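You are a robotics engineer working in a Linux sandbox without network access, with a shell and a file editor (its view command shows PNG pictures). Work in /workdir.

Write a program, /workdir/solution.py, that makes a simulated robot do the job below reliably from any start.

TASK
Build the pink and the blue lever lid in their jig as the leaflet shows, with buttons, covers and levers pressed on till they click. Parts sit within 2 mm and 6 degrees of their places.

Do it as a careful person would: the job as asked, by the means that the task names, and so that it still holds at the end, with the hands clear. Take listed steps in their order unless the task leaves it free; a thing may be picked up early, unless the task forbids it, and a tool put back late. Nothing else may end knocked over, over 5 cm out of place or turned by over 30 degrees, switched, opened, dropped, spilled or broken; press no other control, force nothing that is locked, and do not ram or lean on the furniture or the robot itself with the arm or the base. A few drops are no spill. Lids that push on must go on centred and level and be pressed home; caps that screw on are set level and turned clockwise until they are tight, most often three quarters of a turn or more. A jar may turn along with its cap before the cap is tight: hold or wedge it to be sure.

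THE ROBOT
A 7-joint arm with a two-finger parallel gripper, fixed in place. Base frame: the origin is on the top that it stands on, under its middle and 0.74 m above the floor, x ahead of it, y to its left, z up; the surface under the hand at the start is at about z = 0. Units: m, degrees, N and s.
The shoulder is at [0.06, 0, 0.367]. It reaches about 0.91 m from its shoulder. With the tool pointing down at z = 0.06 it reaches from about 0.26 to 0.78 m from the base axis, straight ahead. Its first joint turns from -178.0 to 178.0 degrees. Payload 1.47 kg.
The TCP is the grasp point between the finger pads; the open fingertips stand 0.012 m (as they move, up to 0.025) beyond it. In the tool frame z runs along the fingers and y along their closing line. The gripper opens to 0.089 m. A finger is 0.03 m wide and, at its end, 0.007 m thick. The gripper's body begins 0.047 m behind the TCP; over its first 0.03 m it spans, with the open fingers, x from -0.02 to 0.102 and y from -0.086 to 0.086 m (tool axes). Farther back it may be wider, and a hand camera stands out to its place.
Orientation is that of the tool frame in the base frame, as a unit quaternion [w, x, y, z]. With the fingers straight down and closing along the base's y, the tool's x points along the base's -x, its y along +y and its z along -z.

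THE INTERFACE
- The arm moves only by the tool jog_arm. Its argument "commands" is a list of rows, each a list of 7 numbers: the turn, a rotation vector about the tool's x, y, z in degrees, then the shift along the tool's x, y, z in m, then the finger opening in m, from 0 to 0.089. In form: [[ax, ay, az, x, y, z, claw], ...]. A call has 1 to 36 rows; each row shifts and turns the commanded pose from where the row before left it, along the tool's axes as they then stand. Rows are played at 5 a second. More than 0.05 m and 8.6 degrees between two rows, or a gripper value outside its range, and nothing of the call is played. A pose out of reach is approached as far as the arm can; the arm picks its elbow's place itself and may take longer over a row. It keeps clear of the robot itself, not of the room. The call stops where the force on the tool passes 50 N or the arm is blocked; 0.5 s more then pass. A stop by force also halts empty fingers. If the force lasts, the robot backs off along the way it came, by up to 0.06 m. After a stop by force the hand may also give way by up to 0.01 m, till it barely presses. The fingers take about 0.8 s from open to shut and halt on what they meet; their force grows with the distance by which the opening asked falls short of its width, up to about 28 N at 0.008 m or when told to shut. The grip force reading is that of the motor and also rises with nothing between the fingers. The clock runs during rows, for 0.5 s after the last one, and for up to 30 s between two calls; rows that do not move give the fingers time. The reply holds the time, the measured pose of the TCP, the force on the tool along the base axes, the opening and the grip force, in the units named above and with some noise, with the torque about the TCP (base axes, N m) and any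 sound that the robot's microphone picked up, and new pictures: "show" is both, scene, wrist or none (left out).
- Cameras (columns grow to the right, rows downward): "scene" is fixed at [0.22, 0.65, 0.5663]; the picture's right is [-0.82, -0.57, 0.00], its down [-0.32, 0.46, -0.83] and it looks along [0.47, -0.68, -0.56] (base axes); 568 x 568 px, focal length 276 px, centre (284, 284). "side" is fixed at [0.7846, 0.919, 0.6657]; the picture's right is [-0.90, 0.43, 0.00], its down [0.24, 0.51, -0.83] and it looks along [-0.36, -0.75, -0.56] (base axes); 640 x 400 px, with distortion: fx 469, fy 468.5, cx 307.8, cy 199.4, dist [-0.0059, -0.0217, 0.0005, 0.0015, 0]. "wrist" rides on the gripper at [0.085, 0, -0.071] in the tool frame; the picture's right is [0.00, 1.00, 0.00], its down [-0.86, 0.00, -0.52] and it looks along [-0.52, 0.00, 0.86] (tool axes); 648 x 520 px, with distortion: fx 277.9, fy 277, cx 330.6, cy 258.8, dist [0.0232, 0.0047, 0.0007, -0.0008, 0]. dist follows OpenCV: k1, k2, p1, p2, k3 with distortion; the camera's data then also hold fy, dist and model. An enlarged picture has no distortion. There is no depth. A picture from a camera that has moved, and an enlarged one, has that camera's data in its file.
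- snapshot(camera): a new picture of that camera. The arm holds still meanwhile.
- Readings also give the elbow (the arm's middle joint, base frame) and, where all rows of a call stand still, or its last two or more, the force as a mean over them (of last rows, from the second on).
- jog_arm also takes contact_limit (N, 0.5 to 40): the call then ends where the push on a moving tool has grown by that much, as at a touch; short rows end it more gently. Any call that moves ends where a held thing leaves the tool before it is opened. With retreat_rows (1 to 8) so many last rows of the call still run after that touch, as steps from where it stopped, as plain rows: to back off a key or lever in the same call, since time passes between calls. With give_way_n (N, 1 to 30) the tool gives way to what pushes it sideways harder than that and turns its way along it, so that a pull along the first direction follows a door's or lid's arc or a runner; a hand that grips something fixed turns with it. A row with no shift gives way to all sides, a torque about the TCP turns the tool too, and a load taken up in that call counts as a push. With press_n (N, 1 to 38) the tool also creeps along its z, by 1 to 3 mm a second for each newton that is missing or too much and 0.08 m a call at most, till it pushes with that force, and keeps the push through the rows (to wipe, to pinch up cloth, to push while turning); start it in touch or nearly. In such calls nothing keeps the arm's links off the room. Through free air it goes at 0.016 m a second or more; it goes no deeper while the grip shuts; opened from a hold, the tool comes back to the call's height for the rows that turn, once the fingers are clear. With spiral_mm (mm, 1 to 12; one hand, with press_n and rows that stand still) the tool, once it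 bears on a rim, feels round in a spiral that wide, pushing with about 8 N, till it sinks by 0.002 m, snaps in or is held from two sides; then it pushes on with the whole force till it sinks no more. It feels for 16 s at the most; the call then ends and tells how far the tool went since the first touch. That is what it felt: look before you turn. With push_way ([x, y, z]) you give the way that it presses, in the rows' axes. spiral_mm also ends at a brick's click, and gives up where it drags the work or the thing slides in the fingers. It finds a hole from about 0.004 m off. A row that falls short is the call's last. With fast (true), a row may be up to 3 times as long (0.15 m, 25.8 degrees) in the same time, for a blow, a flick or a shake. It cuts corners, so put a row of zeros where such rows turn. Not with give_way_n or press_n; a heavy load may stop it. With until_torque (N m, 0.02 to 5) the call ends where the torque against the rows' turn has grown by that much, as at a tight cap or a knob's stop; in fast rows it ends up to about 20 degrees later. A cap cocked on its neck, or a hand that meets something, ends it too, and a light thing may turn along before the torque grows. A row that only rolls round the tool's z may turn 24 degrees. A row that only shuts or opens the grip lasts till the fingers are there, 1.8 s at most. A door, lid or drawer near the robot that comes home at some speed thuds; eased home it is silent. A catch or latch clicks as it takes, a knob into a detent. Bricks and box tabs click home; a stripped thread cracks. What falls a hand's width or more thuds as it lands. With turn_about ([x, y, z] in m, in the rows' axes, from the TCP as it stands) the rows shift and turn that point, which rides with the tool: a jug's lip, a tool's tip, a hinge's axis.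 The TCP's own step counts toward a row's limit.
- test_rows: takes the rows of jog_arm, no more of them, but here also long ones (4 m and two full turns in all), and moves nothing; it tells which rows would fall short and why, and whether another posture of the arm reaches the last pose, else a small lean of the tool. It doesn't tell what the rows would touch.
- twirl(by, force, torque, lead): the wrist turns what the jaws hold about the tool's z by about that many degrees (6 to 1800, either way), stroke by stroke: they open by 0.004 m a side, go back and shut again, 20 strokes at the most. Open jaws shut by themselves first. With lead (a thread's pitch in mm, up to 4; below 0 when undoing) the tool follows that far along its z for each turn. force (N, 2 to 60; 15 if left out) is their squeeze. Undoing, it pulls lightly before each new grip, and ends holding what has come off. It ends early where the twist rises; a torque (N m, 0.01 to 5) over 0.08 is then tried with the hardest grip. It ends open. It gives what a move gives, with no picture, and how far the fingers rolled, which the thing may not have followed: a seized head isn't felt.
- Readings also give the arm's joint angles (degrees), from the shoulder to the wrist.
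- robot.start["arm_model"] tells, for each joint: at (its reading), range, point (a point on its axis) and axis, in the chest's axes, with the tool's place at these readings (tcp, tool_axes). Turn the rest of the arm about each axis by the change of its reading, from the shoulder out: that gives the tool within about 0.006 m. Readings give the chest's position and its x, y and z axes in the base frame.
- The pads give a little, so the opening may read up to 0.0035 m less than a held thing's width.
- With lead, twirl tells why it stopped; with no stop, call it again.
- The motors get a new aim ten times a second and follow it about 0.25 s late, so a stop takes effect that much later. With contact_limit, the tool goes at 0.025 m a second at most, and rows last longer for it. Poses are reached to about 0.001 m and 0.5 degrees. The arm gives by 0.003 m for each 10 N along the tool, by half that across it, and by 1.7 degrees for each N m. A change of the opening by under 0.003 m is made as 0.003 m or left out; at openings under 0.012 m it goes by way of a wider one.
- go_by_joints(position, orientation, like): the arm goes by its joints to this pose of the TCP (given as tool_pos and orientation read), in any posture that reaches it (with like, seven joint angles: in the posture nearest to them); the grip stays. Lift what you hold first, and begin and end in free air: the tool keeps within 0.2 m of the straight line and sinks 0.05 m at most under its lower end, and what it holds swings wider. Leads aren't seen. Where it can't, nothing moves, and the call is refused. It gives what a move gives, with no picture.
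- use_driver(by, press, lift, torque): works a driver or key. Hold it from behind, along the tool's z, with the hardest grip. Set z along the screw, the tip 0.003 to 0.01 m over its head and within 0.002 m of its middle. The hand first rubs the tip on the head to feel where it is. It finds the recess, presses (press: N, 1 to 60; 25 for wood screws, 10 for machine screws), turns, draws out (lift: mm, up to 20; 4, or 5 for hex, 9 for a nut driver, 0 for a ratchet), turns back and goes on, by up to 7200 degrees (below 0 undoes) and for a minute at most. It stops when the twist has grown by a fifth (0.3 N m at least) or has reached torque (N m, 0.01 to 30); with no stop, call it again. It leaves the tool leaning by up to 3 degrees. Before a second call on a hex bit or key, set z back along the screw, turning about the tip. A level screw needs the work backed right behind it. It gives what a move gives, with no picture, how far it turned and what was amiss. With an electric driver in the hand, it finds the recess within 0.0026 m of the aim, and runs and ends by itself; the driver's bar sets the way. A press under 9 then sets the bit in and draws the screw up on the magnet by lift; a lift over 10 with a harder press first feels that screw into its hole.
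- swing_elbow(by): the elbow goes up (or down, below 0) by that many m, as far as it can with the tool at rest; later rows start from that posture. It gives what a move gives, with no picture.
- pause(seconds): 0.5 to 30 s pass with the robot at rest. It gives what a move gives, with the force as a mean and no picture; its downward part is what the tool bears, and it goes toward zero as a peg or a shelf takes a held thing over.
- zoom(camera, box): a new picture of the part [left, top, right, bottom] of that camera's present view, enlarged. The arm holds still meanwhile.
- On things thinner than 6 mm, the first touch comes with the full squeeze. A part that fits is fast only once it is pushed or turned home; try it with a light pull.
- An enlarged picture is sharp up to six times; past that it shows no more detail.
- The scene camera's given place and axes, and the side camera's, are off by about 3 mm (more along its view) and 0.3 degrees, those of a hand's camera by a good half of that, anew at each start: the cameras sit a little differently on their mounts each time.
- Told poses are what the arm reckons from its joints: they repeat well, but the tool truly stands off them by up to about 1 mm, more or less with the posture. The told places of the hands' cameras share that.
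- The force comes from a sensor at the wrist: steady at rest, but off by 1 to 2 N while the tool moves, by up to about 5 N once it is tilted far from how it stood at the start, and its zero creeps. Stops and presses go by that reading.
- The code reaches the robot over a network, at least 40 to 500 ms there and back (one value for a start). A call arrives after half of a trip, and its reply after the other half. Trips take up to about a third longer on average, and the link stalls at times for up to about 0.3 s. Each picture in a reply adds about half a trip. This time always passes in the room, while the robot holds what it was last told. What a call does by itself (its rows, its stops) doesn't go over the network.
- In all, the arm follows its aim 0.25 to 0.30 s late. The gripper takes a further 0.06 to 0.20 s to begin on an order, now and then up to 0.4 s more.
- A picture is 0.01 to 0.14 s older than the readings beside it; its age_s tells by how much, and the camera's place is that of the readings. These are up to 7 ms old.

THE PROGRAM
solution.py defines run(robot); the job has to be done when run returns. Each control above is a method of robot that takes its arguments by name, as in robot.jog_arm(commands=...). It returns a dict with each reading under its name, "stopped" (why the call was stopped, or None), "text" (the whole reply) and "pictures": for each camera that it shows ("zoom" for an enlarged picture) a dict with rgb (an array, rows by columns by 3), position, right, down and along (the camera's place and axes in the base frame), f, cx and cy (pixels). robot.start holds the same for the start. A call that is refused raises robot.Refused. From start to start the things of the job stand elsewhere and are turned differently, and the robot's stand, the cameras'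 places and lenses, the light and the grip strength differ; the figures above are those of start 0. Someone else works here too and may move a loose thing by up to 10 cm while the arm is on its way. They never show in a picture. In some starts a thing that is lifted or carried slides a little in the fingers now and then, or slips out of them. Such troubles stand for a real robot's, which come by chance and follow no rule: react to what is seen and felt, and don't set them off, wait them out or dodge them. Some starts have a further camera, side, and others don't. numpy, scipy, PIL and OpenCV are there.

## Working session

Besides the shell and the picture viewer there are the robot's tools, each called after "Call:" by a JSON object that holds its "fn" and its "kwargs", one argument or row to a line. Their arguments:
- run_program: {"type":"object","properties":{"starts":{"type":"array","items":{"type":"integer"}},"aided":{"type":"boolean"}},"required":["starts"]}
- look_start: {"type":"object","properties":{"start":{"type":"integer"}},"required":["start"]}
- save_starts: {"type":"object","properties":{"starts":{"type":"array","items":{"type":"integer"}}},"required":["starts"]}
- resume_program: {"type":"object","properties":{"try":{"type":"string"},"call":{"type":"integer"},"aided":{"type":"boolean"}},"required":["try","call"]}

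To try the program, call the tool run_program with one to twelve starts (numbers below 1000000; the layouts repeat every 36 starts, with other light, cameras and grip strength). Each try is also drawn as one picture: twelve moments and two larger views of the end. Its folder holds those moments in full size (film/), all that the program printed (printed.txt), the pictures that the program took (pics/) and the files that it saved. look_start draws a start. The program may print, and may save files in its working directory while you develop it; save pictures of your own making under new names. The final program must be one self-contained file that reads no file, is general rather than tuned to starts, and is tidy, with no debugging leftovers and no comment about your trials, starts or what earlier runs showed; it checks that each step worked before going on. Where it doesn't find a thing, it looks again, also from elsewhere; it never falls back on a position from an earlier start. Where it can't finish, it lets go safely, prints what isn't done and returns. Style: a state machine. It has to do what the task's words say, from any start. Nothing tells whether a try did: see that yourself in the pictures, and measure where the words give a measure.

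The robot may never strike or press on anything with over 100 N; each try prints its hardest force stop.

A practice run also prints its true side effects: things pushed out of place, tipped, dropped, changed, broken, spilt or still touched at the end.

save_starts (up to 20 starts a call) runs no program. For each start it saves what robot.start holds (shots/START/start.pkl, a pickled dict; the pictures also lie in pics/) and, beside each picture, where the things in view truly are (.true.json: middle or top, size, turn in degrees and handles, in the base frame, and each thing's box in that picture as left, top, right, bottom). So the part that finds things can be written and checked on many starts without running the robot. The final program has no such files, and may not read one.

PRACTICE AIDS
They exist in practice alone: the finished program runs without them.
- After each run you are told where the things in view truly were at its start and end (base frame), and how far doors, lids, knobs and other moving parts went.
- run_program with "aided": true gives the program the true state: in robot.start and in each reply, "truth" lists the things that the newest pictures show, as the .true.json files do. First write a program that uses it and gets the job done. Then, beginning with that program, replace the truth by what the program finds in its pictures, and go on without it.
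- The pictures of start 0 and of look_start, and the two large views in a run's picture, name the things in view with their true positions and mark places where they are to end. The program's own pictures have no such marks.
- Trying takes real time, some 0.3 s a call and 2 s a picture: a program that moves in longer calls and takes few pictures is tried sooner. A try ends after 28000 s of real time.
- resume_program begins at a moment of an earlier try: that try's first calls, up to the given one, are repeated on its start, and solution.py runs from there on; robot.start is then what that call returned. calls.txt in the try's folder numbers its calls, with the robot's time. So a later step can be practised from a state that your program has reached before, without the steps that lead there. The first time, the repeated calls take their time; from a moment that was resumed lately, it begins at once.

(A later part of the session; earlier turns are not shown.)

```bash
cd /workdir/dev; cat src/g_scouting.py src/h_holding.py
```

```text
# ---------------------------------------------------------------- scouting

Outlook = namedtuple("Outlook", "pose window shown")
SURE = 0.5  # the weight from which a sighting is trusted


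class Scout:
    """Looks over the bench and keeps the room's list of loose things up to date."""
    WINDOWS = {300: (168, 20, 492, 280), 210: (116, 2, 544, 345)}  # by the hand's height

    def __init__(self, pilot, eye, leaflet):
        self.pilot, self.room, self.eye, self.leaflet = pilot, pilot.room, eye, leaflet
        self.kinds = [JIG_KIND]
        grid = moved(leaflet.pose, np.array(list(product(range(-570, 571, 30), range(-70, 621, 30), [0]))))
        free = (LEAFLET.distance(moved(inverse(leaflet.pose), grid)) > 12) & (STAND.distance(grid + 85 * Z) > 0)
        self.spots = grid[free & (norm(grid - PIVOT, axis=1) < 850)]
        self.outlooks = list(self.find_outlooks())

    def find_outlooks(self):
        azimuths = heading_of(self.spots.mean(0) - PIVOT) + np.arange(-105, 106, 15)
        for azimuth, radius, height, spin in product(azimuths, (230, 300, 380, 470, 560, 650), self.WINDOWS,
                                                     (0, -80, 80, -150, 150)):
            pose, window = from_polar(azimuth, radius, height, 0, 0, spin), self.WINDOWS[height]
            view = self.eye.preview(pose)
            pixels = view.project(self.spots)
            shown = ((pixels > np.add(window[:2], 14)) & (pixels < (window[2] - 14, min(window[3] - 14, 290)))).all(1)
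            if shown.any() and self.pilot.hand_clearance(pose, OPEN) > 12:
                shown[shown] = view.shows(self.spots[shown] + 4 * Z, self.room.screens())
                yield Outlook(pose, window, shown)

    def search(self, found=None, focus=None):
        """Looks from one outlook after another, first round the focus, till found() holds, and tells whether it does.

        With nothing to be found, it looks till it has covered the bench.
        """
        weights = np.ones(len(self.spots))
        if focus is not None:
            weights = 0.03 + np.exp(-norm((self.spots - focus)[:, :2], axis=1) / 90)
        outlooks, pictures, checked = list(self.outlooks), 0, []
        while outlooks and pictures < 24:
            here = polar(self.pilot.arm.aim)
            efforts = 1 + abs(np.array([polar(outlook.pose) for outlook in outlooks]) - here) @ [0.01, 0, 0, 0, 0, 0.001]
            gains = np.array([weights[outlook.shown].sum() for outlook in outlooks])
            if found() if found else gains.max() < 20:
                break
            outlook = outlooks.pop((gains / efforts).argmax())
            if not self.pilot.try_travel(outlook.pose, OPEN):
                continue
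            pictures += 1
            _, doubts = self.register(self.eye.take(outlook.window))
            weights[outlook.shown] *= 0.02
            for doubt in doubts[:3]:
                known = any(thing.stands_over(doubt) and thing.weight > SURE for thing in self.room.loose)
                if not (known or found and found()) and sum(norm(doubt - place) < 25 for place in checked) < 2:
                    checked.append(doubt)
                    self.register(self.eye.look_round(doubt, 40 + max(kind.shape.radius for kind in self.kinds)))
        return found and found()

    def visit(self, part):
        """Goes to a near outlook that shows as much as may be of the part against the bench."""
        def drawback(pose):
            view = self.eye.preview(pose)
            behind = moved(inverse(self.leaflet.pose), view.on_level(view.project(points), 0))
            shown = view.shows(points, self.room.screens()) & (BENCH.distance(behind) < 0)
            return norm(view.eye - part.middle) - 600 * shown.mean()
        points = moved(part.pose, part.shape.bounds.corners) + 8 * CUBE * (1, 1, 0)
        near = norm(self.spots - part.middle, axis=1).argsort()[:4]
        poses = [outlook.pose for outlook in self.outlooks if outlook.shown[near].any()]
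        if not any(self.pilot.try_travel(pose, OPEN) for pose in sorted(poses, key=drawback)):
            self.room.loose.remove(part)
            raise NoWay("there is no place to look at it from")

    def register(self, view):
        """Takes in what the view shows; gives the things seen and the doubtful places."""
        found = fit(LEAFLET, self.leaflet.pose, [view], (4, 4, 0, 0, 0, 0.8), self.room.screens(self.leaflet))
        if found.seen * view.bench_scale > 500 and found.support > 0.5:
            self.leaflet.pose, self.leaflet.margin = found.pose, 2
        screens = self.room.screens()
        clear = bench_pixels(view, screens, self.leaflet.pose)
        things, doubts = sightings(view, self.kinds, screens, clear)
        known = [old for old in self.room.loose if not self.is_gone(old, view, clear)]
        fresh = []
        for thing in things:
            same = [old for old in known if (old.name == "rest") == (thing.name == "rest")
                    and (old.stands_over(thing.middle) or thing.stands_over(old.middle))]
            if thing.name == "cover" and tilt_of(thing.pose) < 40:
                thing.pose = pointed(thing, view)
            if thing.name == "lever":
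                thing.tints = [tint_of(view, thing), *(tint for old in same for tint in old.tints)]
            if all(thing.weight > 0.7 * old.weight for old in same):
                known = [old for old in known if old not in same]
                fresh.append(thing)
        self.room.loose = known + fresh
        note('  seen', *(f'{t.name} {t.colour} {show(t.pose)} {t.info} w{t.weight:.1f}{"" if t in fresh else " (old)"};' for t in things), 'doubts', *(d[:2].round() for d in doubts))  #dbg
        return things, doubts

    def examine(self, part):
        """The part as a close look from here shows it, or None."""
        self.room.loose.remove(part)
        view = self.eye.look_round(part.middle, part.shape.radius + 38)
        things = [thing for thing in self.register(view)[0] if thing in self.room.loose
                  and (thing.name, thing.colour) == (part.name, part.colour)]
        found = min(things, key=lambda thing: norm(thing.middle - part.middle), default=None) or self.follow(part, view)
        if found:
            found.examined, found.weight = True, max(found.weight, 1)
            found.tints += part.tints * found.stands_over(part.middle)
            if found.name == "lever":
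                self.look_again(found, view)
        return found

    def follow(self, part, view):
        """The part where its edges show near its last place, though its colour does not; or None."""
        if any(thing.stands_over(part.middle) for thing in self.room.loose):
            return None
        found = fit(part.shape, part.pose, [view], (2, 2, 0, 0, 0, 3), self.room.screens())
        note('  follow', show(found.pose), '%.2f' % found.support)  #dbg
        if found.support < 0.35:
            return None
        self.room.loose.append(replace(part, pose=found.pose, tints=[]))
        return self.room.loose[-1]

    def look_again(self, lever, view):
        """Settles with a second view, from its side, how a lever lies."""
        start, across = self.pilot.arm.aim, unit(np.cross(lever.pose[:3, 0], Z))
        poses = [frame(across * side + Z * rise) @ start for rise in (10, 40) for side in (70, -70, 45, -45)]
        if any(self.pilot.hand_clearance(pose, self.pilot.arm.gap) > 10 and self.eye.preview(pose).frames(lever.corners).all()
               and self.pilot.try_travel(pose) for pose in poses):
            views = [view, self.eye.look_round(lever.middle, lever.shape.radius + 25)]
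            lever.pose = fit_lever(lever, views, self.room.screens())
            self.pilot.travel(start)

    @staticmethod
    def is_gone(thing, view, clear):
        """Whether the view shows bare bench where the thing was."""
        if not view.frames(thing.corners).all():
            return False
        pixels = view.silhouette([thing])
        return clear[pixels].mean() > 0.7 and view.covered[pixels & clear].mean() < 0.15
# ----------------------------------------------------------------- holding

# Where the pads take a part, its width there, how far the fingertips reach below that point, and the closing lines,
# all in the part's axes. A part is built in with its first grip; the others are for moving it or turning it over.
# A grip is of no use for turning a part over that is more askew in the hand than the limit.
Grip = namedtuple("Grip", "centre width reach lines cost limit", defaults=[180])
ALL_ROUND = range(0, 360, 10)
RADII = compass(ALL_ROUND)
GRIPS = {"valve": [Grip(34 * Z, 7, 10, RADII, 0), Grip(1.6 * Z, 35, 3, RADII, 12)],
         "seal": [Grip(7.5 * Z, 14, 3, RADII, 0, 135), Grip(1.5 * Z, 34, 3, RADII, 8, 135)],
         "stopper": [Grip(18 * Z, 51, 6, RADII, 0)],
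         "spring": [Grip(10 * Z, 12.5, 4, RADII, 0)],
         "button": [Grip(5.5 * Z, 14, 3, RADII, 0)],
         "cover": [Grip(15 * Z, 60, 5, RADII[abs(RADII[:, 1]) > 0.7], 0)],
         "lever": [Grip(4.6 * Z - 27 * X, 17.8, 2.2, (Y, -Y), 0, 100), Grip(2 * Z + 8.3 * X, 3.2, 0.5, (Z, -Z), 0),
                   Grip(2 * Z + 8.3 * X, 14, 2, (Y, -Y), 9, 100), Grip(2 * Z, 65.8, 5, (X, -X), 14)]}
HOVER = 60

# The hand's pose on the part, the part's pose in the hand, and the opening with which the fingers come down.
Hold = namedtuple("Hold", "pose held grip opening cost")


def hand_turn(heading, lean, roll=0):
    """The hand pointing down with its closing line along the heading; a lean above zero lifts the camera."""
    return turned(Z, heading + 90) @ turned(X, 180 + roll) @ turned(Y, lean)


def hand_at(point, heading, lean, gap, reach):
    """The pose in which the pads meet at the point, with their lowest corner so far below it."""
    sine, cosine = np.sin(np.radians(abs(lean))), np.cos(np.radians(lean))
    inset = min(15, reach / 2 / sine) if lean else 15
    pad = (np.sign(lean) * (inset - 15), 0, fingertip(gap) - (reach - inset * sine) / cosine)
    return frame(point) @ hand_turn(heading, lean) @ frame(np.negative(pad))


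def askew(held):
    """By how much a part's axis is off that of the hand."""
    return 180 - tilt_of(held)


def is_roomy(pose):
    """Whether the wrist is far enough from the shoulder for small moves to all sides."""
    return norm(moved(pose, WRIST) - SHOULDER) > 232


class Planner:
    """Chooses how to take parts and how to put them down."""
    LEANS = (0, 14, -14, 28, -28, 40, 50, 56)

    def __init__(self, pilot):
        self.pilot, self.room = pilot, pilot.room

    def wrist_effort(self, pose):
        """The cost of turning the hand from where it is to this pose, and of coming near the end of its spin."""
        spin, aim = spin_of(pose), self.pilot.arm.aim
        return abs(spin - spin_of(aim)) / 90 + abs(pose[2, 0] - aim[2, 0]) + max(0, abs(spin) - 120) / 40

    def rough_holds(self, part, shunned, skew):
        """The ways to take the part, heeding nothing else in the room. The skew gives those between the usual ones."""
        for grip in GRIPS[part.name]:
            centre = moved(part.pose, grip.centre)
            for axis in grip.lines @ (part.pose @ turned(Z, skew * (len(grip.lines) > 2)))[:3, :3].T:
                if abs(axis[2]) > (0.13 if KINDS[part.name].is_round else 0.55):
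                    continue
                levelled = frame(centre, swing(axis, unit(axis * (1, 1, 0)))) @ frame(-centre) @ part.pose
                for lean, (spare, rise) in product(np.minimum(self.LEANS + skew * np.sign(self.LEANS), 57), ((14, 0), (7, 0), (7, 2))):
                    pose = hand_at(centre + Z * rise, heading_of(axis), lean, grip.width, min(grip.reach, centre[2] - 2))
                    if norm(moved(pose, WRIST) - SHOULDER) > 722:
                        continue
                    held = inverse(pose) @ levelled
                    cost = (0.1 * abs(lean) + 0.2 * askew(held) + (14 - spare) / 3 + rise + self.wrist_effort(pose)
                            + grip.cost + 25 * (askew(held) > grip.limit) + 10 * sum(agree(pose, bad, 25, 25) for bad in shunned))
                    yield Hold(pose, held, grip, grip.width + spare, cost)

    def clearance(self, hold, part, but):
        """The least clearance of the hand on its way down to the part."""
        pads = moved(inverse(hold.held), hand_balls(round(hold.opening))[:, :3])
        fingers = moved(inverse(hold.held), hand_balls(round(hold.grip.width) + 3)[:, :3])
        if min(part.shape.distance(pads).min(), part.shape.distance(fingers).min()) < 0.3:
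            return -1
        but = [part, self.room.table, *but]
        least = self.pilot.hand_clearance(hold.pose, hold.grip.width, but)
        for back in (0, 20, 40, HOVER):
            if least > 0:
                least = min(least, self.pilot.hand_clearance(backed(hold.pose, back), hold.opening, but))
        return least

    def holds(self, part, shunned=(), but=()):
        """The free holds within the arm's reach, the best first. A tight fit adds to a hold's cost."""
        for skew in (0, 5, -2.5, 2.5):
            rough, waiting = sorted(self.rough_holds(part, shunned, skew), key=lambda hold: -hold.cost), []
            while rough or waiting:
                if waiting and not (rough and rough[-1].cost < waiting[-1].cost):
                    hold = waiting.pop()
                    if self.pilot.reaches(hold.pose, backed(hold.pose, HOVER)):
                        yield hold
                else:
                    hold = rough.pop()
                    clearance = self.clearance(hold, part, but)
                    if clearance > 0:
                        waiting.append(hold._replace(cost=hold.cost + max(0, 6 - clearance)))
                        waiting.sort(key=lambda hold: -hold.cost)

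    def placing(self, name, held, seat):
        """The part's pose, turned about its axis if it is round, in which the hand can bring it to its seat, or None."""
        gap = GRIPS[name][0].width + 7
        seats = [seat @ turned(Z, spin) for spin in (ALL_ROUND if KINDS[name].is_round else [0])]
        for seat in sorted(seats, key=lambda seat: self.wrist_effort(seat @ inverse(held))):
            poses = [raised(seat @ inverse(held), by) for by in (1, 25, 55)]
            if (all(is_roomy(pose) and self.pilot.hand_clearance(pose, gap) > 0 for pose in poses)
                    and self.pilot.reaches(*poses)):
                return seat
        return None

    def plan(self, part, seat, shunned, keen):
        """A hold, and whether it lets the part go straight to its seat; else it has to be set down and taken anew.

        When keen, an awkward hold that leads to the seat is preferred to setting the part down.
        """
        best, tried = None, []
        for hold in self.holds(part, shunned):
            best = best or hold
            if seat is None or hold.cost > best.cost + (16 if keen else 7):
                break
            if hold.grip is GRIPS[part.name][0] and askew(hold.held) < (36 if keen else 20):
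                key = hold.held[:3, 2] if KINDS[part.name].is_round else hold.held[:3, :3]
                if not any(np.allclose(key, old, atol=0.02) for old in tried):
                    tried.append(key)
                    if self.placing(part.name, hold.held, seat) is not None:
                        return hold, True
        return best, False

    def pressing(self, part, point):
        """The pose in which the shut fingers touch this point of the part from above."""
        headings = ALL_ROUND if KINDS[part.name].is_round else heading_of(part.pose[:3, 0]) + np.array([0, 180])
        for lean in (0, 8, 16, 24):
            poses = [hand_at(moved(part.pose, point), heading, sign * lean, 0, 0) for heading in headings for sign in (1, -1)]
            for pose in sorted(poses, key=self.wrist_effort):
                if is_roomy(pose) and self.pilot.reaches(pose, raised(pose, 35)):
                    return pose
        raise NoWay("the hand cannot get at it to press it")

    def blocker(self, part):
        """A loose part without which this one could be taken, or None."""
        near = [thing for thing in self.room.loose if thing is not part and thing.name in GRIPS
                and norm(thing.middle - part.middle) < 150]
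        near.sort(key=lambda thing: norm(thing.middle - part.middle))
        return next((thing for thing in near if next(self.holds(part, but=[thing]), None)), None)

    def restings(self, load, opening, spots):
        """Poses that stand the load on a free spot, as upright as the hand can turn it.

        A load that is held by its faces is stood on its edge, so far tipped that it comes to lie the right way up.
        """
        upright = np.degrees(np.arctan2(load.pose[0, 2], -load.pose[2, 2]))
        lean, roll = np.clip(upright, -50 if upright < -85 else -33, 55), 0
        if abs(load.pose[1, 2]) > 0.7:
            lean, roll = np.degrees(np.arctan(load.pose[2, 0] / load.pose[0, 0])), -40 * np.sign(load.pose[1, 2])
        spots, balls = spots[abs(norm(spots - PIVOT, axis=1) - 450) < 150], hand_balls(round(opening))
        for spot in sorted(spots, key=lambda spot: norm(spot - place_of(self.pilot.arm.aim))):
            if self.room.clearance(np.array([[*(spot + 10 * Z), load.shape.radius + 40]]), [self.room.table]) > 0:
                for spin in sorted((-90, 90, -45, 45), key=lambda spin: (-abs(spin), abs(spin - spin_of(self.pilot.arm.aim)))):
                    turn = hand_turn(heading_of(spot - PIVOT) + spin - 90, lean, roll)
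                    low = min(moved(turn, load.corners)[:, 2].min(), (moved(turn, balls[:, :3])[:, 2] - balls[:, 3]).min() - 1)
                    pose = frame((spot - moved(turn, load.middle)) * (1, 1, 0) - Z * low) @ turn
                    if (all(self.pilot.hand_clearance(backed(pose, back), opening, [self.room.table]) > 8 for back in (0, HOVER))
                            and self.pilot.reaches(pose, backed(pose, HOVER))):
                        yield pose
```

```bash
cd /workdir/dev; cat src/b_things.py src/e_finding.py
```

```text
def label_marks(x):
    corners = [(x - 25, 39, 12.2), (x + 25, 39, 12.2), (x + 25, 53, 12.2), (x - 25, 53, 12.2)]
    return strokes(zip(corners, np.roll(corners, 1, 0)), 3)


def nest_pieces(x):
    return [Round(36, 11, 26, x=x), Round(26.2, 20, 60, x=x, cut=True), Round(26.2, 24.5, 26, 27.7, x=x, cut=True),
            Round(18.2, 12, 60, x=x, cut=True), Round(18.2, 19, 20, 19.2, x=x, cut=True)]


JIG = Shape([box((-99, 99), (-44, 54), (0, 12)), box((-123, 123), (-12, 12), (0, 4)), *nest_pieces(55), *nest_pieces(-55)], 3,
            np.vstack([label_marks(55), label_marks(-55)]))

VALVE = Shape([Round(17.5, 0, 3.3), Round(3.5, 3.3, 45), Round(3.5, 45, 46, 2.5)])
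SEAL = Shape([Round(17, 0, 3), Round(7, 3, 11), Round(3.9, 0, 11, cut=True)])
STOPPER = Shape([Round(21.5, 0, 4, 25.5), Round(25.5, 4, 23), Round(25.5, 23, 24, 24.5), Round(22.4, 13.3, 60, cut=True),
                 Round(3.9, 0, 13.3, cut=True), Round(12.5, 0, 9, cut=True)], 2)
BUTTON = Shape([Round(7, 0, 10), Round(7, 10, 11, 2), Round(3.8, 0, 8, cut=True)], 1)
COVER = Shape([Round(30, 0, 26.8), Prism([(14.4, -7.6), (29, -7.6), (33.9, 0), (29, 7.6), (14.4, 7.6)], 18, 26.8),
               Round(30, 0, 18), box((-29, 14.4), (-7.6, 7.6), (18, 26.8), cut=True),
               box((-31, -28), (-7.6, 7.6), (18, 28), cut=True), Round(9, 15, 18, cut=True),
               Round(26, 0, 15, cut=True)], 2)
SLOT_ENDS = Shape([box((-40, 40), (-7, 7), (17, 28)), box((-12, 12), (-8, 8), (16, 29), cut=True)])
LEVER = Shape([box((-12.5, 33), (-7, 7), (0.4, 3.6)), box((29.2, 33), (-7, 7), (-5, 0.4)),
               Prism([(-12.5, -8.9), (-12.5, 8.9), (-28.4, 8.9), (-31.5, 7.6), (-32.8, 4.5), (-32.8, -4.5),
                      (-31.5, -7.6), (-28.4, -8.9)], 0.7, 8.5)])
SPRING = Shape([Round(5.8, 0, 15.7), Round(4.7, 0, 15.7, cut=True)], 0.8)
REST = Shape([box((-24.7, 24.7), (-15.5, 15.5), (0, 4)), box((-24.7, 24.7), (-4.7, 4.7), (4, 17.5))], 2)
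LEAFLET = Shape([Prism([(-56, 264), (92, 0), (95, 0), (-54, 266)], -210, 210, frame(turn=np.full(3, 120 / np.sqrt(3)))),
                 box((-210, 210), (-97, 93), (0, 2))], 10)
WALLS = Shape([box((-900, 900), (-300, -105), (0, 1200)), box((-900, -650), (-105, 1200), (0, 1200)),
               box((650, 900), (-105, 1200), (0, 1200))])
BENCH = box((-620, 620), (-85, 660), (-10, 10))
TABLE = Shape([box((-1500, 1500), (-1500, 1500), (-100, 0))])
POLE = Shape([Round(32, 100, 1000)], 10)
STAND = Shape([box((-138, 139), (-131, 217), (69, 103)), Round(110, 0, 69), Round(63, 103, 290, x=60),
               Round(100, 290, 440, x=60)], 10)


@dataclass(eq=False)
class Kind:
    """A kind of thing: its colours, and the turns from upright in which it can lie on the bench."""
    name: str
    shape: Shape
    colours: tuple
    lies: tuple = ((0, 0, 0),)
    is_round: bool = True


KINDS = {kind.name: kind for kind in (
    Kind("valve", VALVE, ("pale",), ((0, 0, 0), (0, 108, 0))),
    Kind("seal", SEAL, ("orange",), ((0, 0, 0), (0, 180, 0))),
    Kind("stopper", STOPPER, ("pink", "blue"), ((0, 0, 0), (0, 90, 0), (0, 180, 0))),
    Kind("spring", SPRING, ("wire",), ((0, 0, 0), (0, 90, 0))),
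    Kind("button", BUTTON, ("red",), ((0, 0, 0), (0, 90, 0), (0, 180, 0))),
    Kind("cover", COVER, ("pink", "blue"), ((0, 0, 0), (0, -90, 0), (0, 180, 0)), False),
    Kind("lever", LEVER, ("pale",), ((0, -5, 0), (90, 0, 0), (-90, 0, 0), (179.7, 0, -10)), False),
    Kind("rest", REST, ("black",), is_round=False))}
JIG_KIND = Kind("jig", JIG, ("grey",), is_round=False)


@dataclass(eq=False)
class Thing:
    """Something in the room. The margin is the distance to keep from it, the weight how well it was seen."""
    name: str
    shape: Shape
    pose: np.ndarray
    margin: float = 1.5
    colour: str = ""
    weight: float = 0
    examined: bool = False
    tints: list = field(default_factory=list)

    @property
    def middle(self):
        return moved(self.pose, self.shape.middle)

    @property
    def corners(self):
        return moved(self.pose, self.shape.corners)

    def stands_over(self, point):
        footprint = cv2.convexHull(np.float32(self.corners[:, :2]))
        return cv2.pointPolygonTest(footprint, (float(point[0]), float(point[1])), True) > -3


def fingertip(gap):
    """How far the fingertips stand beyond the TCP at this opening."""
    return 12 + 55 * (np.sqrt(1 - (0.6448 - (89 - gap) / 110) ** 2) - 0.7644)


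def hand_boxes(gap):
    """The hand as ranges of x, y and z in the tool's axes: first the two blades, then the rest."""
    half, tip = gap / 2, fingertip(gap)
    fingers = [((-x, x), sorted((side * (half + inner), side * (half + outer))), (tip - back, tip - front))
               for x, inner, outer, front, back in ((15, 0, 7, 0, 42), (9, 7, 12.5, 14, 42), (15, 3, 17, 42, 56),
                                                    (16, 3, 27, 56, 70))
               for side in (1, -1)]
    reach = 50 + 0.41 * gap
    return fingers + [((-21, 21), (-reach, reach), (-80, -47)), ((-38, 38), (-55, 55), (-150, -80)),
                      ((62, 104), (-22, 22), (-102, -52)), ((38, 80), (-15, 15), (-150, -95)),
                      ((-78, -38), (-28, 28), (-155, -85))]


@lru_cache(None)
def hand_shape(gap):
    return Shape([box(*ranges) for ranges in hand_boxes(gap)[:9]], 5)


@lru_cache(None)
def hand_balls(gap):
    """Rows of (x, y, z, radius) that cover the hand's surface."""
    rows = []
    for number, ranges in enumerate(hand_boxes(gap)):
        step, radius = (5, 0) if number < 4 else (9, 1.5) if number < 8 else (18, 4)
        grid = np.array(list(product(*(np.linspace(a, b, int(np.ceil((b - a) / step)) + 1) for a, b in ranges))))
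        skin = grid[box(*ranges).distance(grid) > -0.01]
        rows.append(np.c_[skin, np.full(len(skin), radius)])
    return np.vstack(rows)
# ----------------------------------------------------------------- finding

def find_leaflet(views):
    """Tries every place and heading for a sheet that is brighter than what lies round it."""
    up = unit(np.array([0, -149, 266]))
    corners = [Y * 95 + X * x + up * s for x, s in ((-210, 0), (210, 0), (210, 305), (-210, 305))]
    border = strokes(zip(corners, np.roll(corners, -1, 0)), 50)
    outward = 16 * np.cross(border[:, 3:], np.cross(X, up))
    grid = np.array(list(product(range(-300, 900, 20), range(-800, 800, 20), [0])))
    places = grid[abs(norm(grid - PIVOT, axis=1) - 580) < 280]
    headings = np.arange(0, 360, 5)
    scores = np.zeros((len(headings), len(places)))
    for view in views:
        bright = cv2.blur(cv2.morphologyEx(view.rgb.min(-1), cv2.MORPH_CLOSE, np.ones((3, 3))), (3, 3)) / np.float32(80)
        for row, heading in zip(scores, headings):
            facing = (view.eye - places) @ compass(heading + 90) > 0
            probes = places[facing, None] + moved(turned(Z, heading), border[:, :3] + [outward, -outward])[:, None]
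            if facing.any():
                outer, inner = (cv2.remap(bright, view.project(side).astype(np.float32), None, cv2.INTER_LINEAR,
                                          borderValue=np.nan) for side in probes)
                row[facing] += np.nan_to_num(np.clip(inner - outer, -1, 1)).mean(1)
    row, column = np.unravel_index(scores.argmax(), scores.shape)
    away = (PIVOT - places[column]) @ compass(headings[row] + 90) < 0
    pose = frame(places[column], Z * (headings[row] + 180 * away))
    return fit(LEAFLET, pose, views, (12, 12, 0, 0, 0, 3))


def lying(shape, turn, heading, place):
    """The pose in which the shape, turned so, lies on the bench with its middle over the place."""
    pose = turned(Z, heading) @ frame(turn=turn)
    return frame([*(place - moved(pose, shape.middle))[:2], -moved(pose, shape.corners)[:, 2].min()]) @ pose


Match = namedtuple("Match", "pose area share shown")


class Patch:
    """The part of a view round one spot that is not bench top, at about a pixel to the millimetre."""

    def __init__(self, view, spot, clear, size):
        self.view = view
        rows, columns = np.nonzero(spot)
        self.place = view.on_level(np.array([columns.mean(), rows.mean()]), 8)
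        self.zoom = min(1, 1.3 / view.scale(self.place), 200 / size / view.scale(self.place))
        self.unit = self.zoom * view.scale(self.place)
        rim = size * view.scale(self.place)
        self.corner = np.array([columns.min(), rows.min()]) - rim
        self.size = np.int32((np.array([np.ptp(columns), np.ptp(rows)]) + 2 * rim) * self.zoom)
        self.clear, self.spot = self.cut(clear), self.cut(spot)
        self.covered = self.cut(view.covered) * self.clear

    def cut(self, picture):
        shift = np.c_[np.eye(2), -self.corner] * self.zoom
        return cv2.warpAffine(cv2.blur(np.float32(picture), (round(1 / self.zoom),) * 2), shift, tuple(self.size))

    def evidence(self, colour):
        """Above zero where a pixel speaks for a thing of this colour, below where it speaks against one."""
        return self.covered * (1.2 * self.cut(self.view.colours[colour]) + 0.8) - self.clear

    def match(self, shape, pose, evidence, slide=True):
        """The pose slid to where its silhouette gathers most evidence."""
        outlines = [(outline - self.corner) * self.zoom for outline in self.view.outlines(shape, pose)]
        low, high = np.floor(np.vstack(outlines).min(0)), np.ceil(np.vstack(outlines).max(0))
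        if (high - low >= self.size - 1).any():
            return Match(pose, 0, 0, 0)
        mask = np.float32(painted([outline - low for outline in outlines], np.int32(high - low + 1)))
        sums = cv2.matchTemplate(evidence, mask, cv2.TM_CCORR)
        if slide:
            sums *= cv2.matchTemplate(self.spot, mask, cv2.TM_CCORR) > 0.3 * min(mask.sum(), self.spot.sum())
            x, y = cv2.minMaxLoc(sums)[3]
            middle = moved(pose, shape.middle)
            pose = frame(self.view.on_level(self.view.project(middle) + ((x, y) - low) / self.zoom, middle[2]) - middle) @ pose
        else:
            x, y = np.int32(low.clip(0, np.array(sums.shape[::-1]) - 1))
        shown = (self.clear[y:y + mask.shape[0], x:x + mask.shape[1]] * mask).sum() / mask.sum()
        return Match(pose, sums[y, x] / self.unit ** 2, sums[y, x] / mask.sum() / max(shown, 0.5), shown)

    def guesses(self, kind):
        """For each way in which a kind can lie: its colour, the evidence for it and its matches, the best first."""
        colour = max(kind.colours, key=lambda name: (self.evidence(name) * self.spot).sum())
        evidence = self.evidence(colour)
        if (evidence.clip(0) * self.spot).sum() < 0.12 * (kind.shape.radius * self.unit) ** 2:
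            return
        for turn in kind.lies:
            level = max(np.abs(turn)) in (0, 180)
            count = 1 if kind.is_round and level else 12 if kind.shape.radius < 12 else 36 if kind.name != "jig" else 72
            matches = [self.match(kind.shape, lying(kind.shape, turn, heading, self.place), evidence)
                       for heading in np.arange(count) * 360 / count]
            yield colour, evidence, sorted(matches, key=lambda match: -match.area)


def support_of(shape, pose, view, screens, blur, zone=None):
    """The share of the shape's visible edges, or of those in a zone, that have an edge of the picture within the blur."""
    points, normals = sight_lines(view, shape, pose, screens)
    if zone:
        inside = zone.distance(moved(inverse(pose), points)) < 0
        points, normals = points[inside], normals[inside]
    if len(points) < 5:
        return 0
    scale = view.scale(points)
    offsets, weights = view.edges_near(view.project(points), normals, 3 * blur * np.median(scale))
    return (weights * np.exp(-0.5 * (offsets / scale[:, None] / blur) ** 2)).max(1).mean()


def pointed(cover, view):
    """A cover's pose, or that pose turned by half: whichever has pointer and open end where the view shows them."""
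    return max((cover.pose, cover.pose @ turned(Z, 180)), key=lambda pose: support_of(COVER, pose, view, (), 0.8, SLOT_ENDS))


def explain(patch, kinds, screens):
    """The thing that accounts best for the patch, or None."""
    view, ranked = patch.view, [(0, None)]
    guesses = [(kind, *guess) for kind in kinds for guess in patch.guesses(kind)]
    most = max([1, *(matches[0].area for *_, matches in guesses if matches[0].share > 0.3)])
    for kind, colour, evidence, matches in guesses:
        least = max(0.75 * most, 0.8 * matches[0].area, 1)
        poses = [match.pose for match in matches if match.area > least and match.share > 0.3]
        poses.sort(key=lambda pose: -support_of(kind.shape, pose, view, screens, 1.2))
        for pose in poses[:1 if kind.is_round else 3]:
            turn = 0 if len(matches) == 1 else 8 if kind.shape.radius < 100 else 3
            loose = kind.name == "lever"
            found = fit(kind.shape, pose, [view], (1.5, 1.5, 5 * loose, 2 * loose, 6 * loose, turn), screens,
                        axes=turned(Z, heading_of(pose[:3, 0])))
            match = patch.match(kind.shape, found.pose, evidence, slide=False)
            if match.share > 0.35 and found.support > 0.15:
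                weight = min(view.scale(patch.place), 4) * match.shown ** 3
                merit = match.area / most + found.support + 0.12 * (tilt_of(found.pose) < 40)
                ranked.append((merit, Thing(kind.name, kind.shape, found.pose, colour=colour, weight=weight)))
                ranked[-1][1].info = (round(match.area), round(float(match.share), 2), round(float(match.shown), 2), round(float(found.support), 2))  #dbg
    return max(ranked, key=lambda pair: pair[0])[1]


def bench_pixels(view, screens, bench):
    """The pixels that look at the bench top past the screens."""
    pixels = np.stack(np.meshgrid(*map(np.arange, view.size)), -1)
    on_bench = BENCH.distance(moved(inverse(bench), view.on_level(pixels, 0))) < 0
    hidden = cv2.dilate(np.uint8(view.silhouette([*view.screens, *screens], 1.5)), disc(1.5 * view.bench_scale))
    return on_bench & (hidden == 0)


def sightings(view, kinds, screens, clear):
    """The things of these kinds that lie in the clear pixels, and the places of doubtful spots."""
    scale = view.bench_scale
    left = cv2.morphologyEx(np.uint8((view.covered > 0.5) & clear), cv2.MORPH_CLOSE, disc(scale))
    radii = [kind.shape.radius for kind in kinds]
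    things, doubts = [], []
    while True:
        left = cv2.morphologyEx(left, cv2.MORPH_OPEN, disc(1.3 * scale))
        count, labels, stats, _ = cv2.connectedComponentsWithStats(left)
        if count < 2 or stats[1:, 4].max() < (0.8 * min(radii) * scale) ** 2:
            return things, doubts
        spot = labels == 1 + stats[1:, 4].argmax()
        patch = Patch(view, spot, clear, 1.5 * max(radii))
        thing = explain(patch, kinds, [*screens, *things])
        taken = view.silhouette([thing], 1) if thing else spot
        if not (taken & spot).any():
            thing, taken = None, spot
        if thing and view.frames(thing.corners).mean() > 0.9:
            things.append(thing)
        else:
            doubts.append(thing.middle if thing else patch.place)
        clear = clear & ~taken
        left[taken] = 0


def fit_held(part, view, hand, pivot):
    """Where a held part is: as it was taken, or else slid down between the fingers."""
    axes, turn = turned(Z, heading_of(hand[:3, 1]) - 90), 0.7 * (not KINDS[part.name].is_round)
    found = fit(part.shape, part.pose, [view], (0.3, 0.4, 1, 0.5, 2, turn), axes=axes, pivot=pivot)
    for drop in (3, 8, 13, 18):
        if found.support < 0.42:
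            slid = fit(part.shape, raised(part.pose, -drop), [view], (0.4, 0.4, 2.5, 0.5, 5, turn), axes=axes, pivot=pivot)
            found = slid if slid.support > found.support + 0.07 else found
    return found


def fit_lever(lever, views, screens):
    """How a lever lies: on any of its faces, flat on the bench or else propped up on something."""
    heading, ray = heading_of(lever.pose[:3, 0]), views[0].eye - lever.middle
    ranked = []
    for turn, rise in product(KINDS["lever"].lies, (0, 6, 13)):
        height = moved(lying(LEVER, turn, 0, 0 * Z), LEVER.middle)[2] + rise
        pose = raised(lying(LEVER, turn, heading, lever.middle + ray / ray[2] * (height - lever.middle[2])), rise)
        spread = (3, 3, 3, 6, 8, 3) if rise else (3, 3, 0.4, 0.5, 0.5, 3)
        found = fit(LEVER, pose, views, spread, screens, axes=turned(Z, heading))
        sunk = max(0, -1.5 - moved(found.pose, LEVER.corners)[:, 2].min())
        ranked.append((found.support + 0.04 * (not rise) - 0.05 * sunk, found.pose))
    note('  stereo', *(f'{show(p)} {s:.2f};' for s, p in sorted(ranked, key=lambda pair: -pair[0])[:1]), np.round([100 * s for s, p in ranked]))  #dbg
    return max(ranked, key=lambda pair: pair[0])[1]


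def label_contrast(jig, views):
    """By how much the label at the jig's +x is redder than the other one."""
    lines = [moved(jig, spaced((x - 23, 46, 12), (x + 23, 46, 12), 2)) for x in (55, -55)]
    pink, blue = (np.median([cv2.remap(view.tones[..., 0], np.float32([view.project(line)]), None, cv2.INTER_LINEAR)
                             for view in views]) for line in lines)
    return pink - blue


def tint_of(view, thing):
    """How bright and creamy a pale thing looks against the bench."""
    _, bright, blue = np.median(view.contrasts[view.silhouette([thing])], 0)
    return bright - 10 * blue
```

```bash
cd /workdir/dev; cat src/c_vision.py; cat dbg.py dv.py; cat stat.py
```

```text
# ---------------------------------------------------------------- pictures

CUBE = np.array(list(product((-1, 1), repeat=3)))


def painted(outlines, size):
    mask = np.zeros(tuple(size[::-1]), np.uint8)
    for outline in outlines:
        cv2.fillConvexPoly(mask, np.int32(outline.clip(-6e4, 6e4) * 8), 1, shift=3)
    return mask


def disc(radius):
    return cv2.getStructuringElement(cv2.MORPH_ELLIPSE, (2 * round(min(radius, 20)) + 1,) * 2)


class View:
    """A picture, freed of distortion, with its camera's pose and the screens that hide parts of it."""

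    def __init__(self, picture, pose=None, screens=()):
        self.rgb = np.ascontiguousarray(picture["rgb"], np.uint8)
        self.size = np.array(self.rgb.shape[1::-1])
        self.focal = picture["f"]
        self.centre = np.array([picture["cx"], picture["cy"]]) - 0.5
        if "dist" in picture:
            ideal = np.array([[self.focal, 0, self.centre[0]], [0, self.focal, self.centre[1]], [0, 0, 1]])
            lens = ideal * np.diag([0, picture["fy"] / self.focal - 1, 0]) + ideal
            self.rgb = cv2.undistort(self.rgb, lens, np.array(picture["dist"]), None, ideal)
        if pose is None:
            axes = np.column_stack([picture["right"], picture["down"], picture["along"]])
            pose = frame(np.array(picture["position"]) * 1000, Rotation.from_matrix(axes).as_rotvec(degrees=True))
        self.pose = pose
        self.screens = list(screens)

    @property
    def eye(self):
        return place_of(self.pose)

    def project(self, points):
        local = (np.asarray(points) - self.eye) @ self.pose[:3, :3]
        return self.centre + self.focal * local[..., :2] / np.maximum(local[..., 2:], 1)

    def on_level(self, pixels, height):
        """Where the rays through the pixels meet a level plane."""
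        flat = (np.asarray(pixels) - self.centre) / self.focal
        rays = np.concatenate([flat, np.ones_like(flat[..., :1])], -1) @ self.pose[:3, :3].T
        return self.eye + rays * (height - self.eye[2]) / np.minimum(rays[..., 2:], -0.05)

    def scale(self, points):
        """Pixels to the millimetre at the points."""
        return self.focal / np.maximum((np.asarray(points) - self.eye) @ self.pose[:3, 2], 1)

    @property
    def bench_scale(self):
        return self.scale(self.on_level(self.size / 2, 0))

    def frames(self, points):
        pixels = self.project(points)
        return ((pixels > 3) & (pixels < self.size - 4)).all(-1)

    def shows(self, points, screens=()):
        """Which points lie in the picture and behind none of the screens."""
        shown = self.frames(points)
        for screen in [*self.screens, *screens]:
            back = inverse(screen.pose)
            shown[shown] = ~screen.shape.hides(moved(back, points[shown]), moved(back, self.eye))
        return shown

    @cached_property
    def slopes(self):
        """The colours' slopes along the rows and along the columns, in units of the picture's grain."""
        smooth = cv2.GaussianBlur(self.rgb.astype(np.float32), (0, 0), 1.0)
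        across, down = (cv2.Sobel(smooth, -1, *order, scale=1 / 8) for order in ((1, 0), (0, 1)))
        grain = 1.0 + 1.5 * np.median(norm(across[::4, ::4], axis=-1))
        return across / grain, down / grain

    @cached_property
    def tones(self):
        """Each pixel's redness, brightness and blueness, as logarithms."""
        red, green, blue = np.log(cv2.GaussianBlur(self.rgb.astype(np.float32), (0, 0), 1) + 10).transpose(2, 0, 1)
        return np.dstack([red - green, green, blue - green])

    @cached_property
    def contrasts(self):
        """How each pixel's tones differ from those of the green bench top round it."""
        red, _, blue = self.tones.transpose(2, 0, 1)
        green = (red < -0.22) & (red + blue < -0.18)
        usual = np.median(blue[green]) if green.any() else 0
        top = cv2.erode(np.uint8(green & (cv2.blur(blue, (5, 5)) < usual + 0.05)), np.ones((7, 7)))
        sums = cv2.resize(np.dstack([self.tones, np.ones_like(red)]) * top[..., None], None, fx=0.125, fy=0.125,
                          interpolation=cv2.INTER_AREA)
        sums = cv2.GaussianBlur(sums, (0, 0), 2.5) + 0.01 * cv2.GaussianBlur(sums, (0, 0), 12) + 1e-5 * sums.mean((0, 1))
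        return self.tones - cv2.resize(sums[..., :3] / (sums[..., 3:] + 1e-12), tuple(self.size))

    @cached_property
    def covered(self):
        """How surely each pixel shows something else than the bench top, from 0 to 1; slits and bores count as covered."""
        red, bright, blue = self.contrasts.transpose(2, 0, 1)
        strangeness = np.maximum(red + 0.8 * blue.clip(0) + 0.3 * (bright - 0.15).clip(0), 2.4 * cv2.blur(blue, (3, 3)))
        covered = np.clip(strangeness / 0.16 - 0.5, 0, 1)
        covered = cv2.morphologyEx(covered, cv2.MORPH_CLOSE, disc(1.2 * self.bench_scale))
        _, labels, stats, _ = cv2.connectedComponentsWithStats(np.uint8(covered < 0.7))
        return np.maximum(covered, ((stats[:, 4] < 90 * self.bench_scale ** 2)[labels]) & (labels > 0))

    @cached_property
    def colours(self):
        """For each colour's name the pixels that may have it. Glare turns any colour white."""
        red, _, blue = self.tones.transpose(2, 0, 1)
        bright = self.contrasts[..., 1]
        plain = (red > -0.13) & (red < 0.18) & (abs(blue) < 0.18)
        glare = 0.7 * (plain & (bright > 0.5))
        glints = cv2.dilate(cv2.morphologyEx(bright, cv2.MORPH_TOPHAT, disc(2 * self.bench_scale)), disc(2 * self.bench_scale))
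        return {"pale": plain * np.clip(1 + 2 * bright, 0, 1), "black": plain * np.clip(-8 * bright, 0, 1),
                "grey": 1.0 * (red < 0.18), "wire": (red < 0.18) * np.clip(8 * glints - 0.6, 0, 1),
                "orange": 1.0 * ((red > 0.2) & (blue < -0.15)),
                "red": np.maximum((red > 0.35) & (blue > -0.22), 0.5 * (red > 0.12)),
                "pink": np.maximum((red > 0.1) & (red < 0.75) & (blue > -0.15), glare),
                "blue": np.maximum((red < -0.03) & (blue - red > 0.12), glare)}

    def outlines(self, shape, pose, grow=0):
        """Convex polygons that make up the silhouette of the shape, grown by so much."""
        steps = grow * CUBE if grow else np.zeros((1, 3))
        solids = [self.ahead(moved(pose, solid[:, None] + steps).reshape(-1, 3)) for solid in shape.solids]
        return [cv2.convexHull(np.float32(self.project(corners)))[:, 0] for corners in solids if len(corners)]

    def ahead(self, corners):
        """The corners of as much of a convex solid as lies ahead of the camera."""
        depths = (corners - self.eye) @ self.pose[:3, 2] - 25
        front = depths > 0
        shares = depths[front, None] / (depths[front, None] - depths[~front])
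        cuts = corners[front, None] + shares[..., None] * (corners[~front] - corners[front, None])
        return np.vstack([corners[front], cuts.reshape(-1, 3)])

    def silhouette(self, things, grow=0):
        """The pixels that the things cover, each grown by so many times its margin."""
        return painted([outline for thing in things for outline in
                        self.outlines(thing.shape, thing.pose, grow * thing.margin)], self.size) > 0

    def edges_near(self, pixels, normals, reach):
        """Offsets and weights of the four clearest edges that cross each pixel's normal within reach."""
        steps = np.arange(-np.ceil(reach) - 1, np.ceil(reach) + 1.1, 0.7)
        spots = (pixels[:, None] + normals[:, None] * steps[:, None]).astype(np.float32)
        across, down = (cv2.remap(slope, spots, None, cv2.INTER_LINEAR) for slope in self.slopes)
        nx, ny = normals.astype(np.float32).T[:, :, None, None]
        strength = norm(across * nx + down * ny, axis=-1)
        aligned = np.maximum(strength - 1.2 * norm(down * nx - across * ny, axis=-1), 0)[:, 1:-1]
        before, here, after = strength[:, :-2], strength[:, 1:-1], strength[:, 2:]
        weights = ((here > before) & (here >= after)) * aligned ** 2 / (aligned ** 2 + 1 + 2 * aligned)
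        offsets = steps[1:-1] + 0.35 * (before - after) / np.minimum(before - 2 * here + after, -1e-6)
        best = np.argsort(-weights, axis=1)[:, :4]
        return np.take_along_axis(offsets, best, 1).clip(-999, 999), np.take_along_axis(weights, best, 1)


Fit = namedtuple("Fit", "pose support seen")


def sight_lines(view, shape, pose, screens):
    """The shape's visible edge points and, for each, the normal in the picture."""
    lines = shape.lines(moved(inverse(pose), view.eye))
    points, tangents = moved(pose, lines[:, :3]), lines[:, 3:] @ pose[:3, :3].T
    along = view.project(points + 0.1 * tangents) - view.project(points)
    keep = view.shows(points, [Thing("", shape, pose), *screens]) & (norm(along, axis=1) > 0.03 * view.scale(points))
    return points[keep], unit(along[keep]) @ [[0, 1], [-1, 0]]


def fit(shape, pose, views, spread, screens=(), axes=SAME, pivot=None, mount_spread=(0,) * 6):
    """Moves a shape till its edges lie on those in the views.

    The spread says how far off the pose may be: three shifts along the axes, and three turns about
    them through the pivot. With a mount_spread the views' common camera mount is corrected as well.
    The support is the share of the visible edges that were found.
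    """
    spreads = np.array([*spread, *mount_spread], float)
    free = spreads > 0
    pivot = shape.middle if pivot is None else pivot
    basis = axes[:3, :3]
    total = np.zeros(free.sum())
    random = np.random.default_rng(0)
    support = seen = 0
    for scatter, starts in ((1, 60), (0.4, 20), (0.1, 1), (0.03, 1)):
        origin = moved(pose, pivot)
        gathered = []
        for view in views:
            points, normals = sight_lines(view, shape, pose, screens)
            if len(points) < 5:
                continue
            pixels, scale = view.project(points), view.scale(points)
            slant = -((pixels - view.centre) * normals).sum(1) / view.focal
            pull = np.c_[normals, slant] @ view.pose[:3, :3].T
            effect = np.c_[pull @ basis, np.radians(np.cross(points - origin, pull)) @ basis,
                           -pull @ view.pose[:3, :3], -np.radians(np.cross(points - view.eye, pull)) @ view.pose[:3, :3]]
            effect = effect[:, free] * spreads[free]
            blur = max(0.2, 0.8 / np.median(scale))
            reach = 2.2 * scatter * np.percentile(norm(effect, axis=1), 90) + 4 * blur
            offsets, weights = view.edges_near(pixels, normals, reach * np.median(scale))
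            gathered.append((effect, offsets / scale[:, None], weights, np.full(len(points), blur)))
        if not gathered:
            return Fit(pose, 0, 0)
        effect, offsets, weights, blur = (np.concatenate(column) for column in zip(*gathered))
        tries = scatter * random.normal(size=(starts, len(total))) * (np.arange(starts) > 0)[:, None]
        step, support = settle(effect, offsets, weights, blur, tries, total, scatter)
        seen = len(effect) * shape.step
        total += step
        change = np.zeros(12)
        change[free] = step * spreads[free]
        pose = frame(origin + basis @ change[:3], basis @ change[3:6]) @ frame(-origin) @ pose
        for view in views:
            view.pose = view.pose @ frame(change[6:9], change[9:])
    return Fit(pose, support, seen)


def settle(effect, offsets, weights, blur, tries, total, scatter):
    """Lets each try slide onto the nearest edges; gives the best one and its support."""
    count = effect.shape[1]
    worth = min(0.25, 60 / len(effect))
    products = (effect[:, :, None] * effect[:, None]).reshape(len(effect), -1)
    wide = 0.4 * scatter * np.percentile(norm(effect, axis=1), 75)
    for share in (1, 0.7, 0.5, 0.3, 0.15, 0, 0, 0):
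        width = blur + share * wide
        misses = offsets - (tries @ effect.T)[..., None]
        pulls = weights * np.exp(-0.5 * (misses / width[:, None]) ** 2)
        held = pulls.sum(-1)
        trust = worth * np.minimum(held, 1) / width ** 2
        miss = (pulls * misses).sum(-1) / (held + 1e-9)
        stiffness = (trust @ products).reshape(-1, count, count) + np.eye(count)
        tries = tries + np.linalg.solve(stiffness, ((trust * miss) @ effect - total - tries)[..., None])[..., 0]
    found = pulls.max(-1)
    best = np.argmax(worth * found.sum(1) - 0.25 * ((total + tries) ** 2).sum(1))
    return tries[best], found[best].mean()


import pickle as _pk, time as _tm
_N=[0]; _T0=_tm.time(); np.set_printoptions(precision=1,suppress=True,linewidth=220)
def show(T): return np.r_[place_of(T),turn_of(T)].round(1)
def note(*a):
    with open('log.txt','a') as f: print(*a,file=f)
def trace(arm,r):
    note('   t%.1f'%r.get('time',0),polar(arm.pose).round(1),'J',arm.joints.round(0),'F',arm.force.round(1),'g%.1f'%arm.gap,r.get('heard',''),r['stopped'] or '', 'REACH' if 'reach' in r['text'] else '')
def keep(view,arm):
    _N[0]+=1; note('   view',_N[0])
    cv2.imwrite('v%03d.png'%_N[0],view.rgb[...,::-1])
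    _pk.dump(dict(f=view.focal,cx=view.centre[0]+.5,cy=view.centre[1]+.5,pose=view.pose,hand=arm.pose,gap=arm.gap),open('v%03d.pkl'%_N[0],'wb'))
import io as _io, base64 as _b64, zlib as _zl, os as _os
class Counted:
    def __init__(s,robot,n=0): s.robot,s.n,s.start,s.Refused=robot,n,robot.start,robot.Refused
    def __getattr__(s,name):
        def call(**k):
            s.n+=1; return getattr(s.robot,name)(**k)
        return call
class _P(_pk.Pickler):
    def persistent_id(s,o):
        if isinstance(o,Counted): return ('robot',)
        if isinstance(o,(Shape,Kind)) or isinstance(o,type) and o.__name__ in globals() and o.__module__==Job.__module__:
            for k,v in globals().items():
                if v is o: return ('g',k)
            if isinstance(o,Kind): return ('kind',o.name)
        if isinstance(o,Stage): return ('stage',o.part)
        if isinstance(o,Grip): return ('grip',*[(k,i) for k in GRIPS for i,g in enumerate(GRIPS[k]) if g is o][0])
        if isinstance(o,list) and o and isinstance(o[0],Outlook): return ('none',)
        if isinstance(o,np.ndarray) and o.size>1e5: return ('none',)
def snap(job,state):
    _os.makedirs('st',exist_ok=True)
    b=_io.BytesIO(); _P(b).dump((job,state.__name__,_N[0]))
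    open('st/%03d_%s.pkl'%(job.robot.n,state.__name__),'wb').write(_zl.compress(b.getvalue()))
def restore(robot,blob,n):
    robot=Counted(robot,n)
    class U(_pk.Unpickler):
        def persistent_load(s,p):
            return {'robot':lambda:robot,'g':lambda:globals()[p[1]],'kind':lambda:KINDS[p[1]],'none':lambda:None,
                    'stage':lambda:[t for t in STAGES if t.part==p[1]][0],'grip':lambda:GRIPS[p[1]][p[2]]}[p[0]]()
    job,name,_N[0]=U(_io.BytesIO(_zl.decompress(blob))).load()
    if job.scout: job.scout.outlooks=list(job.scout.find_outlooks())
    return job,name
def run(robot):
    job=Job(Counted(robot)); job.run(job.find_bench)
import json,glob,sys,pickle,time,os
_src=''.join(open(f).read() for f in sorted(glob.glob('/workdir/dev/src/*.py')))
exec(compile(_src,'/tmp/all.py','exec')); open('/tmp/all.py','w').write(_src)
np.set_printoptions(precision=2,suppress=True,linewidth=200)
def picture(f):
    j=json.load(open(f.replace('.png','.json'))); j['rgb']=cv2.imread(f)[...,::-1].copy()
    return j
def load(f,mount=SAME):
    v=View(picture(f)); v.told=v.pose; v.pose=v.pose@mount; return v
def overlay(view,items,sc=1.0,text=None,col=(0,255,0)):
    im=cv2.resize(view.rgb[...,::-1],None,fx=sc,fy=sc,interpolation=cv2.INTER_AREA if sc<1 else cv2.INTER_CUBIC).copy()
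    items=[t if isinstance(t,Thing) else Thing('',*t) for t in items]
    for k,t in enumerate(items):
        P,n=sight_lines(view,t.shape,t.pose,[it for j,it in enumerate(items) if j!=k])
        for u in view.project(P): cv2.circle(im,tuple(int(a) for a in ((u+.5)*sc-.5)*16),9,col,-1,cv2.LINE_AA,4)
    if text: cv2.putText(im,str(text),(3,14),0,.5,(0,255,255),1,cv2.LINE_AA)
    return im
def sheet(ims,cols=3,out='/tmp/a.png'):
    h=max(i.shape[0] for i in ims); w=max(i.shape[1] for i in ims); cols=min(cols,len(ims))
    S=np.zeros((h*((len(ims)+cols-1)//cols),w*cols,3),np.uint8)
    for k,i in enumerate(ims): S[k//cols*h:k//cols*h+i.shape[0],k%cols*w:k%cols*w+i.shape[1]]=i
    cv2.imwrite(out,S)
def show(T): return np.r_[place_of(T),turn_of(T)].round(2)
CAM=np.eye(4); CAM[:3,:3]=Rotation.from_matrix(np.array([[0,1,0],[-0.8563,0,-0.5165],[-0.5165,0,0.8563]]).T).as_matrix(); CAM[:3,3]=(85,0,-71)
def hand_of(v): return v.told@inverse(CAM)
def trace(*a): pass
def start(i): return pickle.load(open(f'/workdir/shots/{i}/start.pkl','rb'))
class Dummy:
    class Refused(Exception): pass
    def __init__(s,i): s.start=start(i)
def saved(f):
    d=pickle.load(open(f.replace('.png','.pkl'),'rb')); d['rgb']=cv2.imread(f)[...,::-1].copy()
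    v=View(d,d['pose'],[Thing('hand',hand_shape(round(d['gap'])),d['hand'])]); v.hand=d['hand']; v.gap=d['gap']; v.name=f; return v
_d=open('/workdir/dev/dbg.py').read(); _keep=(show,trace)
exec(_d[:_d.index('def run(')]); show,trace=_keep
def note(*a): print(*a)
def state(run,call,name='*'):
    f=sorted(glob.glob(f'/workdir/runs/{run}/st/{call:03d}_{name}.pkl'),key=os.path.getmtime)[0]
    return restore(Dummy(0),open(f,'rb').read(),call)[0]
import sys,re,glob,collections
for d in sorted(sum((glob.glob(f'/workdir/runs/{a}*') for a in sys.argv[1:]),[])):
    out=collections.OrderedDict(); cur=None
    for l in open(d+'/log.txt'):
        w=l.split()
        if l.startswith('STATE') and len(w)>4:
            cur=out.setdefault(w[2]+' '+w[3][0],[])
            if w[1] in('set_down','inspect'): cur.append(w[1].upper())
        elif l.startswith('grasped'): cur.append('g%.1f'%float(w[1]))
        elif l.startswith('insert'): cur.append(w[3])
        elif l.startswith('seated'): cur.append('s'+w[-2])
        elif l.startswith('pressed'): cur.append('p%s/%s'%(w[1],w[3]))
        elif l.startswith('TROUBLE'): cur.append('!'+' '.join(w[1:])[:28]+'!')
    print(d.split('/')[-1],' | '.join(k+': '+' '.join(v) for k,v in out.items() if v))
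```

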